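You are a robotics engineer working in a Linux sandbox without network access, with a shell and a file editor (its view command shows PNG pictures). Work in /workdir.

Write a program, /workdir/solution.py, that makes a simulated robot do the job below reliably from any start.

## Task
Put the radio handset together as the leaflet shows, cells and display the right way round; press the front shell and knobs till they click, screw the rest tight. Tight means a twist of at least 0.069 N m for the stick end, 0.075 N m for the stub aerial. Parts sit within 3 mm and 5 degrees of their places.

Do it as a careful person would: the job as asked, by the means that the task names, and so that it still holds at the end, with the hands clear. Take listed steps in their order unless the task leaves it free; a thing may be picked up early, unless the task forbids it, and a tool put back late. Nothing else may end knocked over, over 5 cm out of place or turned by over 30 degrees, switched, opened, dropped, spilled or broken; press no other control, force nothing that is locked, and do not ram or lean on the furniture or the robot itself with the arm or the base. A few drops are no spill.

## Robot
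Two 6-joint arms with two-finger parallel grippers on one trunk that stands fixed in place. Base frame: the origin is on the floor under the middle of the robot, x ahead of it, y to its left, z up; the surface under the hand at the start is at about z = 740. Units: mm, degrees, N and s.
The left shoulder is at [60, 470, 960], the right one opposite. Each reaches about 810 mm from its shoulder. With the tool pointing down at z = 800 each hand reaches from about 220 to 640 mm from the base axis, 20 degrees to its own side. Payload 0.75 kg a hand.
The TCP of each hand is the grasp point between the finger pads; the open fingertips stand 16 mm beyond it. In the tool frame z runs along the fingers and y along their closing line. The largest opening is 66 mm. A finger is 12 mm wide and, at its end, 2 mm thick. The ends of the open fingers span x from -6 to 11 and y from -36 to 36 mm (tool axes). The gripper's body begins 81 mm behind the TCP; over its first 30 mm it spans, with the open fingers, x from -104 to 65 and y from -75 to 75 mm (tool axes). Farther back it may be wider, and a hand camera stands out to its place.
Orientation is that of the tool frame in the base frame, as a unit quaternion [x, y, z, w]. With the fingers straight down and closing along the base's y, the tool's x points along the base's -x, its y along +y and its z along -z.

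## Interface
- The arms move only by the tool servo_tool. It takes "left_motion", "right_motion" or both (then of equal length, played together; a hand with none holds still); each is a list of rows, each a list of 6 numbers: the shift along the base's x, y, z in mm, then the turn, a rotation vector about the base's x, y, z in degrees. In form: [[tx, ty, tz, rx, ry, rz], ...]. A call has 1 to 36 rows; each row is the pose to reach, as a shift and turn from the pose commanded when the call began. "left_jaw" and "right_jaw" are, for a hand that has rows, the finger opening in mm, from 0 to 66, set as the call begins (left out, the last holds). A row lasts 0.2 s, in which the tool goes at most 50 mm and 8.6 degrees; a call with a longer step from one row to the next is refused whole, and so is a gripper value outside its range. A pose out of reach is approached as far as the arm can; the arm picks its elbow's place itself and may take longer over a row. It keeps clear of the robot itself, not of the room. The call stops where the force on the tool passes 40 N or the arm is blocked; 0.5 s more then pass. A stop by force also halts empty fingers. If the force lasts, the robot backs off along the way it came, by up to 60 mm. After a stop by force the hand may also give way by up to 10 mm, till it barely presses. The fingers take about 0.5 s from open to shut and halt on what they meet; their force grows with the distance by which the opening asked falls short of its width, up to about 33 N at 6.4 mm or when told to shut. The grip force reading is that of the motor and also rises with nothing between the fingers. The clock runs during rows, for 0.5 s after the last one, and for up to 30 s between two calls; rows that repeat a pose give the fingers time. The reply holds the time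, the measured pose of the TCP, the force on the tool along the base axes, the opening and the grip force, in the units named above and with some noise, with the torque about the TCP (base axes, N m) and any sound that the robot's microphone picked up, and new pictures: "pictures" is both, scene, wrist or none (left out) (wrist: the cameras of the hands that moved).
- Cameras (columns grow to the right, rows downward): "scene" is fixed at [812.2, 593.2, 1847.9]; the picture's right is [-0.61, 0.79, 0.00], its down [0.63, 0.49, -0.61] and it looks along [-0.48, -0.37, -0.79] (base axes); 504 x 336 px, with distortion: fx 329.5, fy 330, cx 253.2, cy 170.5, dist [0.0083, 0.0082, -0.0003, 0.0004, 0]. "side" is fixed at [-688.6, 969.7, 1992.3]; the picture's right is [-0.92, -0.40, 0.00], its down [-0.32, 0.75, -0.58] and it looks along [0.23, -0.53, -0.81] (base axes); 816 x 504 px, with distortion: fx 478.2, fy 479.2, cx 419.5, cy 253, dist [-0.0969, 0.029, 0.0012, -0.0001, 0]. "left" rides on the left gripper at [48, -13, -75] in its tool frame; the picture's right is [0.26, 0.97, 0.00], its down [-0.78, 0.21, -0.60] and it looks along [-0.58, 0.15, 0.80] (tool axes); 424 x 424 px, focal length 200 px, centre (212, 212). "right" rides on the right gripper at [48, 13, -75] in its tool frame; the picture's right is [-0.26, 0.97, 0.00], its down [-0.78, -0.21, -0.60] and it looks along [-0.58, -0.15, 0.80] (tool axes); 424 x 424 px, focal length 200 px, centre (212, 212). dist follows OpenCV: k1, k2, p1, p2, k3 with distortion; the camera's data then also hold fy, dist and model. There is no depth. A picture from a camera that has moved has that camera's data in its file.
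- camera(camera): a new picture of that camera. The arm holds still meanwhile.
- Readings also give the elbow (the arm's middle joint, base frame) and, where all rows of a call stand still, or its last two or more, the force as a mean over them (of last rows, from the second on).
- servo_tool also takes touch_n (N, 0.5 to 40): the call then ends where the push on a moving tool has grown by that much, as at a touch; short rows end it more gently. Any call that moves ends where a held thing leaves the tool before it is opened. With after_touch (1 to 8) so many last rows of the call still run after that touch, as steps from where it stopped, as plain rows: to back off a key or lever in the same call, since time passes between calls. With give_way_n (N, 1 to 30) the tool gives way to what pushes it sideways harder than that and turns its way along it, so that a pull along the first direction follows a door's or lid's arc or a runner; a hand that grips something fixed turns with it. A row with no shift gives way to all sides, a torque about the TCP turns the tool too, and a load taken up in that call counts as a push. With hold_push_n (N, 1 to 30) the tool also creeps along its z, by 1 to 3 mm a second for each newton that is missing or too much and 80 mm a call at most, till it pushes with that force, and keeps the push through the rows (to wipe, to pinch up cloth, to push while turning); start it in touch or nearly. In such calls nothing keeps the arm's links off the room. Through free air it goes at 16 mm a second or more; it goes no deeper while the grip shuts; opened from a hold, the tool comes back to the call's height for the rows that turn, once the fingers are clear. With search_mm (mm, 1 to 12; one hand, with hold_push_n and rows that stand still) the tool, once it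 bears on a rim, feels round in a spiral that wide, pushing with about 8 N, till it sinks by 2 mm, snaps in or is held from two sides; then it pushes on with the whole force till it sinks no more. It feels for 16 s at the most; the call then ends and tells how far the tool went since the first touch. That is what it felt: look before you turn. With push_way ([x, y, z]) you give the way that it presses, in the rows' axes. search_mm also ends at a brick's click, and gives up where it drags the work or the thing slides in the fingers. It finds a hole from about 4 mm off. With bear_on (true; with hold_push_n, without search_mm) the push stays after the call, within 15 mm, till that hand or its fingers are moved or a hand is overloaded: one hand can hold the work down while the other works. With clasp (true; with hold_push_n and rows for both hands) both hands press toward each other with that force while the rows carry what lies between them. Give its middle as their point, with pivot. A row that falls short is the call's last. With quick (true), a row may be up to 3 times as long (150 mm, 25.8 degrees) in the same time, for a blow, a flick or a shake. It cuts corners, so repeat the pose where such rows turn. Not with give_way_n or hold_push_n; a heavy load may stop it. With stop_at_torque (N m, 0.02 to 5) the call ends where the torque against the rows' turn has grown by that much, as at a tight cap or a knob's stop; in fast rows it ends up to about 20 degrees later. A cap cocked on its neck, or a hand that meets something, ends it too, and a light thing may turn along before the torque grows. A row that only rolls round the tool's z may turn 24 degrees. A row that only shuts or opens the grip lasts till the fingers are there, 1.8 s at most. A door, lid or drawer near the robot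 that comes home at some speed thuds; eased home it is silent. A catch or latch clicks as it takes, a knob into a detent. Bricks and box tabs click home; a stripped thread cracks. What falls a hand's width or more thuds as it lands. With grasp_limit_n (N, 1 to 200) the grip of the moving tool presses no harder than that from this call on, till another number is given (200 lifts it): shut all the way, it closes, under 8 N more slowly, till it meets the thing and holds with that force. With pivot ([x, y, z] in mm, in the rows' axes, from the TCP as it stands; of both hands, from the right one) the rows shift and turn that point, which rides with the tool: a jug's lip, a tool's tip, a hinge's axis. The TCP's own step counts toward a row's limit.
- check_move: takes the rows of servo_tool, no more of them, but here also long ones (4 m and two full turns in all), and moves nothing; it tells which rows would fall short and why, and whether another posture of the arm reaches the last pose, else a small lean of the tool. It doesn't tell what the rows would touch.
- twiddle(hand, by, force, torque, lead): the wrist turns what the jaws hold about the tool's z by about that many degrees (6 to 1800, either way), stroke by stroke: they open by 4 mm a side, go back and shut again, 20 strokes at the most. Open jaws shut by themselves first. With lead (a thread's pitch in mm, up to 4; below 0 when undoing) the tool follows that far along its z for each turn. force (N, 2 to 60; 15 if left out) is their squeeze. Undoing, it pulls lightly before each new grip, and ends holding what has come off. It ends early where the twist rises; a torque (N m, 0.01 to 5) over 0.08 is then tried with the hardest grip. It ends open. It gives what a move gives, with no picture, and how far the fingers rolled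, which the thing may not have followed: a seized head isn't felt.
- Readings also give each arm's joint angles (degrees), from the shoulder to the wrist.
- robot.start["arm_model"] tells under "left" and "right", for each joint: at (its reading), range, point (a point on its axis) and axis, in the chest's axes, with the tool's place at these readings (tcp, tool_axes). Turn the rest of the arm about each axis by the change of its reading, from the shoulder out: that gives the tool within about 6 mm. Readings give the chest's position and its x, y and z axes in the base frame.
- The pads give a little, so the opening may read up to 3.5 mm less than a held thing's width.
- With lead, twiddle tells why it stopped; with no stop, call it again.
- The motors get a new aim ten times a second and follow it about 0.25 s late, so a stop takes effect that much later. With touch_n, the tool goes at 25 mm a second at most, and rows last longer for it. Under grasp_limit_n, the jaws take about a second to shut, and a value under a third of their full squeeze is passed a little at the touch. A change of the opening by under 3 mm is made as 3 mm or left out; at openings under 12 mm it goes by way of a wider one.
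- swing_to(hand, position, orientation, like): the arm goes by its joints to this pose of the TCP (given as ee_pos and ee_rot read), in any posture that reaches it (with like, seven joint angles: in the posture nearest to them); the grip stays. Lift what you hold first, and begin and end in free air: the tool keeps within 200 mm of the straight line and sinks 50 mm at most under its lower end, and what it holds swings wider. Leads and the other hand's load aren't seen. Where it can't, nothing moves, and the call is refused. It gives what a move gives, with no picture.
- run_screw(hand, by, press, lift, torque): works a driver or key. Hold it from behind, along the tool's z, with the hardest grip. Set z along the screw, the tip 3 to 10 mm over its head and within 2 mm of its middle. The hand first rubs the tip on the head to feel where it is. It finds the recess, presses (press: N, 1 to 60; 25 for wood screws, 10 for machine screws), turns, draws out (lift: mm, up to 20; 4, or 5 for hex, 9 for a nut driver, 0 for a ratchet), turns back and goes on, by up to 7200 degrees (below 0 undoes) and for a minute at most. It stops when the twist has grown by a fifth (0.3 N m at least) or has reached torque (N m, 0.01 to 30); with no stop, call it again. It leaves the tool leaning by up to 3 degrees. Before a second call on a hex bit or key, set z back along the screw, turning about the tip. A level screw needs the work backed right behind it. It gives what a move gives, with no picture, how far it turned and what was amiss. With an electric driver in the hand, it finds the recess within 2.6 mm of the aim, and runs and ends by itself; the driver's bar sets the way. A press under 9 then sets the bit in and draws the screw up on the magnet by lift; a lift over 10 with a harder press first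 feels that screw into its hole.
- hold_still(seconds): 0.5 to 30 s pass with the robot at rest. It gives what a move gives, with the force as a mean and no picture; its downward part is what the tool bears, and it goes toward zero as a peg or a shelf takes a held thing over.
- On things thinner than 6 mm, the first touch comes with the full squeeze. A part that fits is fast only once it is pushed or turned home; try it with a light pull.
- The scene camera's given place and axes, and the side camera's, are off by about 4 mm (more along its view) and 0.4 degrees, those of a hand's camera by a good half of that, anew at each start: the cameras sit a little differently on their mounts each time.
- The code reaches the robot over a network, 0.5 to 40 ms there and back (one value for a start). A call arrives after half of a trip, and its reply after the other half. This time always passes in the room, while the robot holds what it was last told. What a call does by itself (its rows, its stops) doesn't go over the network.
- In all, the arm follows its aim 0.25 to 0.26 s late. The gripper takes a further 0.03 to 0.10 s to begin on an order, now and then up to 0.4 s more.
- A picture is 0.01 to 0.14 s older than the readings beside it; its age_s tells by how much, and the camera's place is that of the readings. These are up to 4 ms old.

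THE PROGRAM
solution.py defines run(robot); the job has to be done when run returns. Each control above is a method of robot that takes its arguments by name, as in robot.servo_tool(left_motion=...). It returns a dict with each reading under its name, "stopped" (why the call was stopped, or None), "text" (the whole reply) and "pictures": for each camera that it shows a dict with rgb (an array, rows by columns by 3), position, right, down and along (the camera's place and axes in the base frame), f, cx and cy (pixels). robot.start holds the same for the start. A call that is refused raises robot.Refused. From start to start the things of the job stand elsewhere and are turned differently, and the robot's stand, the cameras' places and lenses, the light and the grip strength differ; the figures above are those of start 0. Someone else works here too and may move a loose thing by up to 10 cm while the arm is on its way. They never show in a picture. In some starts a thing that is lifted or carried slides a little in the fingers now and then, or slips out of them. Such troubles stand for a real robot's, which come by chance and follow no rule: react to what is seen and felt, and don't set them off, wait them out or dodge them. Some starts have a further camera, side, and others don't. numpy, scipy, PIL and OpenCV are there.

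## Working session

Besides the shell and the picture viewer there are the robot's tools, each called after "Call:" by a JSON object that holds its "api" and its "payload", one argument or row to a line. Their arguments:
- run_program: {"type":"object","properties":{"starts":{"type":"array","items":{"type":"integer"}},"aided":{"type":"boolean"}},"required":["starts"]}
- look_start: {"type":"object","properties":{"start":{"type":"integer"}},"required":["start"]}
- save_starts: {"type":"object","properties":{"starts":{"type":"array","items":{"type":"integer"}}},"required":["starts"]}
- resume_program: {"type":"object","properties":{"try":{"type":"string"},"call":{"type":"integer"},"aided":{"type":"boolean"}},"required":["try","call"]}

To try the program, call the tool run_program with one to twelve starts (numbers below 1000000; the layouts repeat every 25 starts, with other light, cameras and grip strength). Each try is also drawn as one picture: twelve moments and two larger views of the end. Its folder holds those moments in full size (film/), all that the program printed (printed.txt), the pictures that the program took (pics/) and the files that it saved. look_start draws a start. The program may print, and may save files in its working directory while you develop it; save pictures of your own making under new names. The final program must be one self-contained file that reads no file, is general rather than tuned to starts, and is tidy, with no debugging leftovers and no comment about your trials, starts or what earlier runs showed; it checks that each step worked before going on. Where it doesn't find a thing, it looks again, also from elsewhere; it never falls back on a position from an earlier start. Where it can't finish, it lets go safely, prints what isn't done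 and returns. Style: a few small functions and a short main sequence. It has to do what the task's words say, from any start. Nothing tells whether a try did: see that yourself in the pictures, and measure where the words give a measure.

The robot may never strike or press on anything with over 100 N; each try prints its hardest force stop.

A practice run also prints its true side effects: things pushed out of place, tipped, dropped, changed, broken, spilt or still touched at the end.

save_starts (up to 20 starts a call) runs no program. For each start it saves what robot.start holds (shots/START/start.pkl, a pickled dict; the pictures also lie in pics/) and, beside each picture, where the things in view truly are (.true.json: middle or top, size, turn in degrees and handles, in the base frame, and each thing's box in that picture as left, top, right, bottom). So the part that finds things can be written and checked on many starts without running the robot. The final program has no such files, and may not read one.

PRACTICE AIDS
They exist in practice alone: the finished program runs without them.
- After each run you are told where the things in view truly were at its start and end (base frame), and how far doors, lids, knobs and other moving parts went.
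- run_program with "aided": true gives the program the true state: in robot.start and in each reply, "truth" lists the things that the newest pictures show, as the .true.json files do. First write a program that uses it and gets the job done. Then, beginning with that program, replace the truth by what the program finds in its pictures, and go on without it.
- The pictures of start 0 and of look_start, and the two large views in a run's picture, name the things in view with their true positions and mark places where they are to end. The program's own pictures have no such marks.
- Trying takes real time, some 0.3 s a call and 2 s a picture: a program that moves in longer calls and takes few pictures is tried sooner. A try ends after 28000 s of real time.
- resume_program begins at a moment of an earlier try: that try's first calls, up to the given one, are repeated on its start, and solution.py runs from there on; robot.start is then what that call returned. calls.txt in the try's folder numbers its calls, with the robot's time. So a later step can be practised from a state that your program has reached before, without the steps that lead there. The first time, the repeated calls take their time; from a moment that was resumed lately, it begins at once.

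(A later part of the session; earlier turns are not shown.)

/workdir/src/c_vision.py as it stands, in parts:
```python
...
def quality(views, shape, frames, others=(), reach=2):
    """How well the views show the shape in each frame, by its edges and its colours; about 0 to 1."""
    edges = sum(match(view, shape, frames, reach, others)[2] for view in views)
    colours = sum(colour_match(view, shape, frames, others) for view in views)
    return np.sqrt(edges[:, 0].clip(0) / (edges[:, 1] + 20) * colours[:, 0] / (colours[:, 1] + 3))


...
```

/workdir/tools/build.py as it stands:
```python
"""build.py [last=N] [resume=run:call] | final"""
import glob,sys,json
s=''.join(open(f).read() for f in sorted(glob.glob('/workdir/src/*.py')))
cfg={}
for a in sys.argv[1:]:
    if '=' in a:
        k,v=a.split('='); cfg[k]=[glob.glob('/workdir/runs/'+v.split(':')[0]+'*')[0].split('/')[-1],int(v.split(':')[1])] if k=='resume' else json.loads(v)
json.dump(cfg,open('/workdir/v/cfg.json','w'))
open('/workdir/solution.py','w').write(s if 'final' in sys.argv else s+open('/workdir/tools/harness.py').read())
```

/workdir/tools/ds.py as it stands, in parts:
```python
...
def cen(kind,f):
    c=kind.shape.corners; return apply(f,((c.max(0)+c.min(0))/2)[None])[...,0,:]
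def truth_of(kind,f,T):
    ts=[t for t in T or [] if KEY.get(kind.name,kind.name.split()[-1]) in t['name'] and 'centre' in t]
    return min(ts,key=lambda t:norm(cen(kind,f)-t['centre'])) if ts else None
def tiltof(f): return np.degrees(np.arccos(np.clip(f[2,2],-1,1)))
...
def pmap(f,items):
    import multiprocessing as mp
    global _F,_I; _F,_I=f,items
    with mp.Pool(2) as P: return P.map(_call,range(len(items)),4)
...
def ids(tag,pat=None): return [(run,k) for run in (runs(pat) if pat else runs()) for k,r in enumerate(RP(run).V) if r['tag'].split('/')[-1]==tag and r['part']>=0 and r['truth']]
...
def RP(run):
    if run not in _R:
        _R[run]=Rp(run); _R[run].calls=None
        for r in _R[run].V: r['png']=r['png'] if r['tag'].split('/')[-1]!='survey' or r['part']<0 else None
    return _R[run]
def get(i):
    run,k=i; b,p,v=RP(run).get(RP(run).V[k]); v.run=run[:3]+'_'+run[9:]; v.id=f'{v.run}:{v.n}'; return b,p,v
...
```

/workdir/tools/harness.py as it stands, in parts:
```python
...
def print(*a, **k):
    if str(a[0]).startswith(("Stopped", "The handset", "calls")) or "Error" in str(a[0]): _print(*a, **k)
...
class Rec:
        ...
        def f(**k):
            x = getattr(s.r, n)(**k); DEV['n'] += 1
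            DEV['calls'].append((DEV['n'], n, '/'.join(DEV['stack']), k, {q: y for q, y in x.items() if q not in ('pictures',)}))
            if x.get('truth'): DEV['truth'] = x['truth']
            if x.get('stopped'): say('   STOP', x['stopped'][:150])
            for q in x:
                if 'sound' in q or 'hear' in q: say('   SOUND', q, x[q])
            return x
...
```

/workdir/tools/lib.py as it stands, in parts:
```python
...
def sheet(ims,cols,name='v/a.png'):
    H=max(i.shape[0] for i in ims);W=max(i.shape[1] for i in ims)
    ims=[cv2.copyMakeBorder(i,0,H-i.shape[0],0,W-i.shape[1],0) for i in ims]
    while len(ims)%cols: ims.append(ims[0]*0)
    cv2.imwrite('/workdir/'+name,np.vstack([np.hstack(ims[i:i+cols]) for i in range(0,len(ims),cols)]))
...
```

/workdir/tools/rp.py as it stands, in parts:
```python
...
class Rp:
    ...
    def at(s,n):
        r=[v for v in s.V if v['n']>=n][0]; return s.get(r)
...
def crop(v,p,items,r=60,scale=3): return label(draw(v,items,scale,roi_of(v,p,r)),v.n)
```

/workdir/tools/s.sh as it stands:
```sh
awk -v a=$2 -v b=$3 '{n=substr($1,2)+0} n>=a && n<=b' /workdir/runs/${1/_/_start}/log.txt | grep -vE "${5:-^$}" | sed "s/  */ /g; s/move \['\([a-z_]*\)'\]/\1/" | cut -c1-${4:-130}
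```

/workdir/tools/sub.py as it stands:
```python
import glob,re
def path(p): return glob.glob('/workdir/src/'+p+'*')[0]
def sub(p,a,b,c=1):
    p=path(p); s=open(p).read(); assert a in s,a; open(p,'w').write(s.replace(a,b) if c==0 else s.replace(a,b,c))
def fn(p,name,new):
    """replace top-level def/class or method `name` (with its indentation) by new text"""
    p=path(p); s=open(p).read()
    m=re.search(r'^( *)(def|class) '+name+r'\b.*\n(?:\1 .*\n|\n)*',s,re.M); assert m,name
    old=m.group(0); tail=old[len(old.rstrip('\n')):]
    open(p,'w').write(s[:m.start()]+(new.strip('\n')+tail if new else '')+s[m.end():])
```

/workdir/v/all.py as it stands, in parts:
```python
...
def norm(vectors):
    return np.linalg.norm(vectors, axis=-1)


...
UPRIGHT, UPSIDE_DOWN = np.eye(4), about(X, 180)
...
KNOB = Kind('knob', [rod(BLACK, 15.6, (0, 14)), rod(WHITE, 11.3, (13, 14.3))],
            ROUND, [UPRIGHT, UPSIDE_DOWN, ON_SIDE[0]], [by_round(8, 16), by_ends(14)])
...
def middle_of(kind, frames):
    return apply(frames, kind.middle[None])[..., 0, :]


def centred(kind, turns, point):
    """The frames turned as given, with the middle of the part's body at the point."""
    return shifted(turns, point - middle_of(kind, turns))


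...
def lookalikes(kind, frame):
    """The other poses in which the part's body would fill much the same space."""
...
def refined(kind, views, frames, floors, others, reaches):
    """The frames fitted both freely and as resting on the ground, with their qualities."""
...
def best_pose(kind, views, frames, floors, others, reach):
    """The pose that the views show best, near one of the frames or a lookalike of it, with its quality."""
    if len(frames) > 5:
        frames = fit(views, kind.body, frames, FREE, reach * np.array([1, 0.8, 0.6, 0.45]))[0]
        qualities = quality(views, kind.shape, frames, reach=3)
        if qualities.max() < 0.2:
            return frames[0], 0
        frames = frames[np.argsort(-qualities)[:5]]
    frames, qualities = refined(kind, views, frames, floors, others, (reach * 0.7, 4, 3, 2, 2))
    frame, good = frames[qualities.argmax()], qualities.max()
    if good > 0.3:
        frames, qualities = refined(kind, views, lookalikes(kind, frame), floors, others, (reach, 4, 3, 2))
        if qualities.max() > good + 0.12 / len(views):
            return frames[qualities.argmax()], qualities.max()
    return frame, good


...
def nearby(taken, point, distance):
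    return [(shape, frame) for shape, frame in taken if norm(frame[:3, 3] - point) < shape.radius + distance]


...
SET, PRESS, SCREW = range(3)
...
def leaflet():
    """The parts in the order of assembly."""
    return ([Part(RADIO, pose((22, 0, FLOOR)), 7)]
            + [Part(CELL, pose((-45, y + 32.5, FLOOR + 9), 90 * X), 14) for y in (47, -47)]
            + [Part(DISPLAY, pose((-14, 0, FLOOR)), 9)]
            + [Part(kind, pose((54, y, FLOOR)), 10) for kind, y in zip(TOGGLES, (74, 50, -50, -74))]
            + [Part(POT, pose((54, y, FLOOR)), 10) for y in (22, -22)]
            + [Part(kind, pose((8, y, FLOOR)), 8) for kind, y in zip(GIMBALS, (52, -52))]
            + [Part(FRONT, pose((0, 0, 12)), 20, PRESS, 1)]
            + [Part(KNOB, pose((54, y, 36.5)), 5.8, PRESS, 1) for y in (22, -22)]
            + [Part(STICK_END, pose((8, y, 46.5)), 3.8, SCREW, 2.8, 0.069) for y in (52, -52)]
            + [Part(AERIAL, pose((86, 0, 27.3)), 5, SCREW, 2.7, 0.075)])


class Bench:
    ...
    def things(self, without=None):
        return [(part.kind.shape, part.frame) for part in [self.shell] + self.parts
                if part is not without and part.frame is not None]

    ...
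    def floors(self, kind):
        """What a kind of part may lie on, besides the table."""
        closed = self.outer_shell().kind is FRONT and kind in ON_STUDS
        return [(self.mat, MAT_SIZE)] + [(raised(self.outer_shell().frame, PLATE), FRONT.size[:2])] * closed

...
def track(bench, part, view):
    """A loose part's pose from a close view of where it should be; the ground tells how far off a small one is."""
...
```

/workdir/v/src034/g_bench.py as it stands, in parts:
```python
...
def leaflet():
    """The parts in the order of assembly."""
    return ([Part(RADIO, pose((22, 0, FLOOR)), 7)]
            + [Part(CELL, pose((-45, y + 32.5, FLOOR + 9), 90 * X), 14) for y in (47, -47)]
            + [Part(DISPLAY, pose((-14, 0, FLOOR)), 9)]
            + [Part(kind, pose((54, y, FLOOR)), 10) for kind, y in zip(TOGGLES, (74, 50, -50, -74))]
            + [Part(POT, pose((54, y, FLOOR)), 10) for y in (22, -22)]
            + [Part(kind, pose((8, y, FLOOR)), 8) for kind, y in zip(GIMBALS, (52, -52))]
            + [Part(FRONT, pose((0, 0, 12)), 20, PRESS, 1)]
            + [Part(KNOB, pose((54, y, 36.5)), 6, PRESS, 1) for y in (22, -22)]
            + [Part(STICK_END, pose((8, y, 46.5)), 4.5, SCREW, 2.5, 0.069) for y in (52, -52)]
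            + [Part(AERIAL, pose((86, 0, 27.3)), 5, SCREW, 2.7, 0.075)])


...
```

```bash
cd /workdir/tools && python - <<'E'
from ds import *
R=Rp('035_start402')
ims=[]
for n in (550,567,664,680,694):
    b,p,v=R.at(n); m=middle_of(p.kind,p.frame); ims.append(crop(v,m,[],40,4)); 
    fl=centred(p.kind,p.frame@UPSIDE_DOWN,m); f=track(b,p,v); m=middle_of(p.kind,f); fl=centred(p.kind,f@UPSIDE_DOWN,m)
    print(n,b.mat[:3,3],quality([v],p.kind.shape,np.array([f,fl]),[]))
sheet(ims,5)
E
cat ../src/c_vision.py | sed -n 60,160p
```

```text
550 [460.9   79.27 754.  ] [0.63 0.7 ]
567 [460.9   79.27 754.  ] [0.71 0.79]
664 [460.9   79.27 754.  ] [0.74 0.7 ]
680 [460.9   79.27 754.  ] [0.7  0.67]
694 [460.9   79.27 754.  ] [0.8  0.54]
def outline(view, shape, frames, others):
    """The edge points that the view should show of the shape in each of the frames."""
    eyes = apply(inv(frames), view.camera[None, :3, 3])
    facing = dot(shape.normals, (eyes - shape.points)[:, :, None]) > 0
    border = facing[..., 0] != facing[..., 1]
    which, index = np.nonzero(border | facing[..., 0] & shape.sharp)
    if len(frames) <= 10:
        free = ~shape.hides(eyes[which, 0], shape.points[index])
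        which, index = which[free], index[free]
    world = [dot(frames[which, :3, :3], v[index, None]) for v in (shape.points, shape.tangents, shape.middles)]
    lever, tangent, middle = world
    origin = frames[which, :3, 3]
    seen = view.shows(origin + lever, others)
    return [v[seen] for v in (which, index, border[which, index], origin, lever, tangent, middle)]


def match(view, shape, frames, reach, others=()):
    """Compares the shape's edges with the picture's, up to reach pixels away.

    For each frame, gives the normal equations of the nudge that lays them on one another, and a score.
    """
    which, index, border, origin, lever, tangent, middle = outline(view, shape, frames, others)
    pixel, depth = view.pixels(origin + lever)
    along = view.pixels(origin + lever + tangent)[0] - pixel
    across = unit(along[:, ::-1] * (1, -1))
    across *= np.sign(dot(across, pixel - view.pixels(origin + middle)[0]) + 1e-9)[:, None]
    offsets = np.arange(-round(reach) - 3, round(reach) + 4)
    profile = view.sample(pixel[:, None] + across[:, None] * offsets[:, None])
    contrast = norm((profile[:, 2:] - profile[:, :-2]) * np.float32((1, 1.5, 1.2)))
    before, peak, after = contrast[:, 1:-3], contrast[:, 2:-2], contrast[:, 3:-1]
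    found = offsets[3:-3] + np.clip(0.5 * (after - before) / np.maximum(2 * peak - before - after, 1e-6), -1, 1)
    alike = likeness(shape.colours[index, None], profile, view.shade)
    inside, outside = np.maximum(alike[:, 1:-5], alike[:, :-6]), np.minimum(alike[:, 5:-1], alike[:, 6:])
    merit = (peak >= np.maximum(before, after)) * peak ** 2 / (peak ** 2 + 0.07 ** 2)
    apart = 0.8 * ~np.isin(shape.colours[index, None], (ANY, GREY))
    merit *= np.where(border[:, None], inside * (1 - apart * outside), np.maximum(inside, outside))
    merit *= np.exp(-2 * (found / reach) ** 2)
    best = np.arange(len(index)), merit.argmax(1)
    merit, found, length = merit[best], found[best], norm(along)
    normal = np.c_[across * FOCAL, -dot(across, pixel - CENTRE)] / depth[:, None] @ view.camera[:3, :3].T
    rows = np.c_[normal, np.radians(np.cross(lever, normal)), found]
    weighted = rows * np.sqrt(merit * np.minimum(length, 3) / 3)[:, None]
    ends = np.searchsorted(which, np.arange(len(frames) + 1))
    sums = np.array([weighted[a:b].T @ weighted[a:b] for a, b in zip(ends, ends[1:])])
    main = border & (shape.colours[index] == shape.solids[0][0])
    credit = np.where(main, merit, 0.5 * (merit - 0.3))
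    score = np.stack([np.bincount(which, length * v, len(frames)) for v in (credit, main)], -1)
    return sums[:, :6, :6], sums[:, :6, 6], score


def colour_match(view, shape, frames, others=()):
    """For each frame, how many of the shape's patches in sight have their colour, and how many are in sight.

    Upright faces count less, as they take on the colour of the ground.
    """
    points, normals, colours = shape.patches
    eyes = apply(inv(frames), view.camera[None, :3, 3])
    which, index = np.nonzero((dot(normals, unit(eyes - points)) > 0.25) & (colours != ANY))
    if len(frames) <= 10:
        free = ~shape.hides(eyes[which, 0], points[index], -0.05)
        which, index = which[free], index[free]
    world = dot(frames[which, :3, :3], points[index, None]) + frames[which, :3, 3]
    seen = view.shows(world, others)
    alike = likeness(colours[index], view.sample(view.pixels(world)[0]), view.shade)
    weight = seen * (0.6 + dot(frames[which, 2, :3], normals[index]).clip(0))
    return np.stack([np.bincount(which, weight * v, len(frames)) for v in (alike, 1)], -1)


def quality(views, shape, frames, others=(), reach=2):
    """How well the views show the shape in each frame, by its edges and its colours; about 0 to 1."""
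    edges = sum(match(view, shape, frames, reach, others)[2] for view in views)
    colours = sum(colour_match(view, shape, frames, others) for view in views)
    return np.sqrt(edges[:, 0].clip(0) / (edges[:, 1] + 20) * colours[:, 0] / (colours[:, 1] + 3))


def fit(views, shape, frames, slack, reaches, others=()):
    """Refines the frames in all views. slack is how far they may stray: six spreads, or an information matrix."""
    start, prior = frames, np.diag(np.power(slack, -2.0)) if np.ndim(slack) == 1 else slack
    for reach in reaches:
        information, pull, score = map(sum, zip(*(match(view, shape, frames, reach, others) for view in views)))
        trust = min(1, (2 / reach) ** 2)
        pull = pull * trust + dot(prior, step_between(frames, start)[:, None])
        frames = nudged(frames, np.linalg.solve(information * trust + prior, pull[..., None])[..., 0])
    return frames, score, information


def sharpness(view, shape, frame, frames, others=()):
    """For many frames near one, how much contrast the picture has along the shape's edges, from 0 to 1."""
    _, index, _, origin, lever, tangent, _ = outline(view, shape, frame[None], others)
    if len(index) == 0:
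        return np.zeros(len(frames))
    along = view.pixels(origin + lever + tangent)[0] - view.pixels(origin + lever)[0]
    evenly = np.searchsorted(np.cumsum(norm(along)), np.linspace(0, 0.999, 300) * norm(along).sum())
    across = unit(along[evenly, ::-1] * (1, -1))
    pixels = view.pixels(apply(frames, shape.points[index[evenly]]))[0]
    return np.tanh(norm(view.sample(pixels + across) - view.sample(pixels - across)) / 0.4).mean(-1)
```

View /workdir/v/a.png

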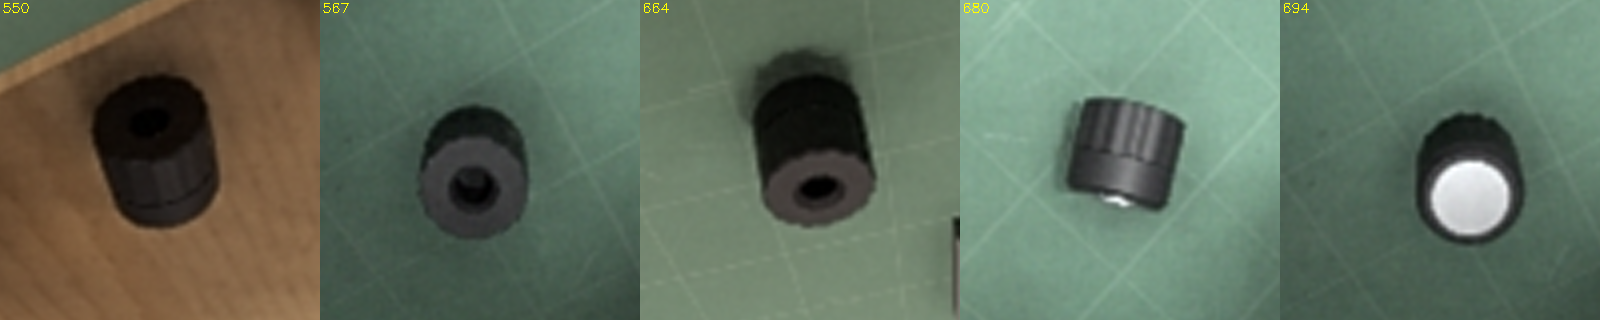

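```bash
cd /workdir/tools && cat > kn.py <<'E'
from ds import *
I=[i for i in ids('approach',('029','03')) if RP(i[0]).V[i[1]]['part'] in (14,15)]
def f(i):
    b,p,v=get(i); t=truth_of(p.kind,p.frame,v.truth)
    if not t or norm(cen(p.kind,p.frame)-t['centre'])>10: return None
    try: fr=track(b,p,v)
    except Mishap: return None
    fl=b.floors(p.kind); o=nearby(b.things(p),fr[:3,3],60)
    q=quality([v],p.kind.shape,fr[None],o)[0]
    F,Q=refined(p.kind,[v],lookalikes(p.kind,fr),fl,o,(5,4,3,2))
    k=Q.argmax(); ang=np.degrees(np.arccos(np.clip(F[:,2,:3]@fr[2,:3],-1,1))) ; ang=np.degrees(np.arccos(np.clip(F[:,:3,2]@fr[:3,2],-1,1)))
    Q=np.where(ang>45,Q,0); k=Q.argmax()
    return v.id,round(tiltof(fr)),t['tilt'],round(q,2),round(Q[k]-q,2),round(ang[k])
R=[r for r in pmap(f,I) if r]
print(len(R))
for r in sorted(R,key=lambda r:-r[4])[:12]: print(*r)
E
python kn.py
```

```text
81
035_402:550 90 90 0.63 0.08 180
035_402:567 0 160 0.71 0.08 180
035_422:492 90 90 0.74 0.02 180
034_302:612 90 90 0.6 0.0 180
035_402:680 90 90 0.7 -0.02 180
035_402:664 180 179 0.74 -0.03 180
035_422:507 90 90 0.81 -0.08 180
034_311:548 0 0 0.69 -0.09 180
035_402:497 0 0 0.64 -0.09 180
034_302:562 0 0 0.68 -0.1 180
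030_213:629 0 0 0.48 -0.13 180
035_414:615 0 0 0.68 -0.14 180
```

```bash
cd /workdir/tools && python - <<'E'
from sub import *
sub('f',"if qualities.max() > good + 0.12 / len(views):","if qualities.max() > good + (0.045 if kind is KNOB else 0.12) / len(views):")
sub('g',"5.8, PRESS, 1)","6, PRESS, 1)")
sub('g',"3.8, SCREW, 2.8, 0.069)","4.1, SCREW, 2.8, 0.069)")
sub('g',"5, SCREW, 2.7, 0.075)","4.5, SCREW, 3.2, 0.075)")
E
cd ..; python tools/lint.py; python tools/build.py; for s in 421 424 423; do echo == $s; grep -E "== part|sinks (False|True)|FEEL" runs/035_start$s/log.txt | grep -B2 -A1 "sinks False" | sed 's/  */ /g; s/real.*//' | cut -c1-100; done; tools/s.sh 035_402 430 440 150 move
```

```text
1841 lines; long: [248, 610, 612, 1171, 1198, 1226, 1234]
== 421
[504] == part 14 knob 
[517] == part 14 knob 
[537] sinks False [ 3.1 0. 4.5 0.2 -0.8 -0. ]
[555] sinks True [ 0.1 -1. -0.1 -0.3 -0.2 -0.3]
--
[828] == part 18 aerial 
[842] == part 18 aerial 
[863] sinks False [ 0.2 -0.1 5.1 -0. -0.3 0.2]
[879] sinks False [ 0.5 0.1 3.5 0.1 -0.4 -0.1]
[891] sinks True [ 0.1 0.8 0.5 -0.1 0. -0.2]
== 424
[760] == part 17 stick end 
[777] == part 17 stick end 
[799] sinks False [-0.4 -0. 3.2 0.1 -0.2 -0. ]
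[810] sinks True [ 0.2 0.4 -0.1 0.1 -0.1 0. ]
== 423
[506] == part 12 blue gimbal 
[528] FEEL [-2.3 1.4 -1.6 -0.3 0. -0.8] [-0.3, -3.0, 4.9] 
[528] sinks False [-2.3 1.6 5. -0.2 -0. -0.8]
[537] sinks True [ 0.5 0.6 1.6 -0.1 -0.3 0.1]
--
[920] == part 18 aerial 
[935] == part 18 aerial 
[961] sinks False [-0.6 -0.1 5. -0.2 -0. 0.2]
[972] sinks True [ 0.4 -0.2 0.8 0.1 -0. 0.2]
[436] shows seated 1 truth err [0.6 0.2 1.3] tilt 0 yaw -135.0
[436] shows seated 1 truth err [0.2 0.6 0.8] tilt 0 yaw 46.0
[436] shows seated 1 truth err [0.3 0.4 0.6] tilt 90 yaw 46.0
[436] shows seated 1 truth err [ 0.2 -0.2 1.3] tilt 0 yaw 45.0
[436] shows seated 1 truth err [-0.1 0.1 0.5] tilt 0 yaw 135.0
[436] shows seated 1 truth err [0.8 0.2 0.5] tilt 0 yaw -45.0
[436] shows seated 1 truth err [0.1 0.2 0.2] tilt 0 yaw 45.0
[436] shows seated 0 truth err [-0. 0.3 0.1] tilt 0 yaw 135.0
[436] shows seated -1 truth err [0.4 0.1 0.4] tilt 0 yaw 135.0
[436] shows seated 1 truth err [0.4 0.3 0.3] tilt 0 yaw -45.0
[436] shows seated -1 truth err [0. 0.4 0.6] tilt 0 yaw -45.0
[436] shows seated 1 truth err [0.2 0.3 0.3] tilt 0 yaw 45.0
[436] MISHAP look_over/seat_votes/track_handset the handset is not where it was
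[436] shows seated 1 truth err [2.5 3.3 1.6] tilt 0 yaw -135.0
[436] shows seated 1 truth err [2.6 3.9 0.5] tilt 0 yaw 46.0
[436] shows seated 1 truth err [2.2 4.2 0.7] tilt 90 yaw 46.0
[436] shows seated 1 truth err [2.2 3.1 1.3] tilt 0 yaw 45.0
[436] shows seated 1 truth err [1.9 2.6 0.7] tilt 0 yaw 135.0
[436] shows seated 1 truth err [2.7 2.8 0.7] tilt 0 yaw -45.0
[436] shows seated 1 truth err [1.5 3.4 1. ] tilt 0 yaw 45.0
[436] shows seated 1 truth err [1.3 3.5 1. ] tilt 0 yaw 135.0
[436] shows seated 1 truth err [2.2 2.8 0.8] tilt 0 yaw 135.0
[436] shows seated 1 truth err [2. 3.3 0.9] tilt 0 yaw -45.0
[436] shows seated 1 truth err [2.2 3.2 0.5] tilt 0 yaw -45.0
[436] shows seated -1 truth err [1.8 3.7 0.8] tilt 0 yaw 45.0
[436] votes [2. 2. 2. 2. 2. 2. 2. 1. 0. 2. 0. 0.]
[436] INSPECT doubts ['potentiometer', 'red gimbal', 'blue gimbal']
[436] == part 9 potentiometer real 899s cpu 63s
[440] shows seated 1 truth err [ 2.1 -0.4 0.6] tilt 0 yaw 135.0
[440] == part 11 red gimbal real 907s cpu 63s
```

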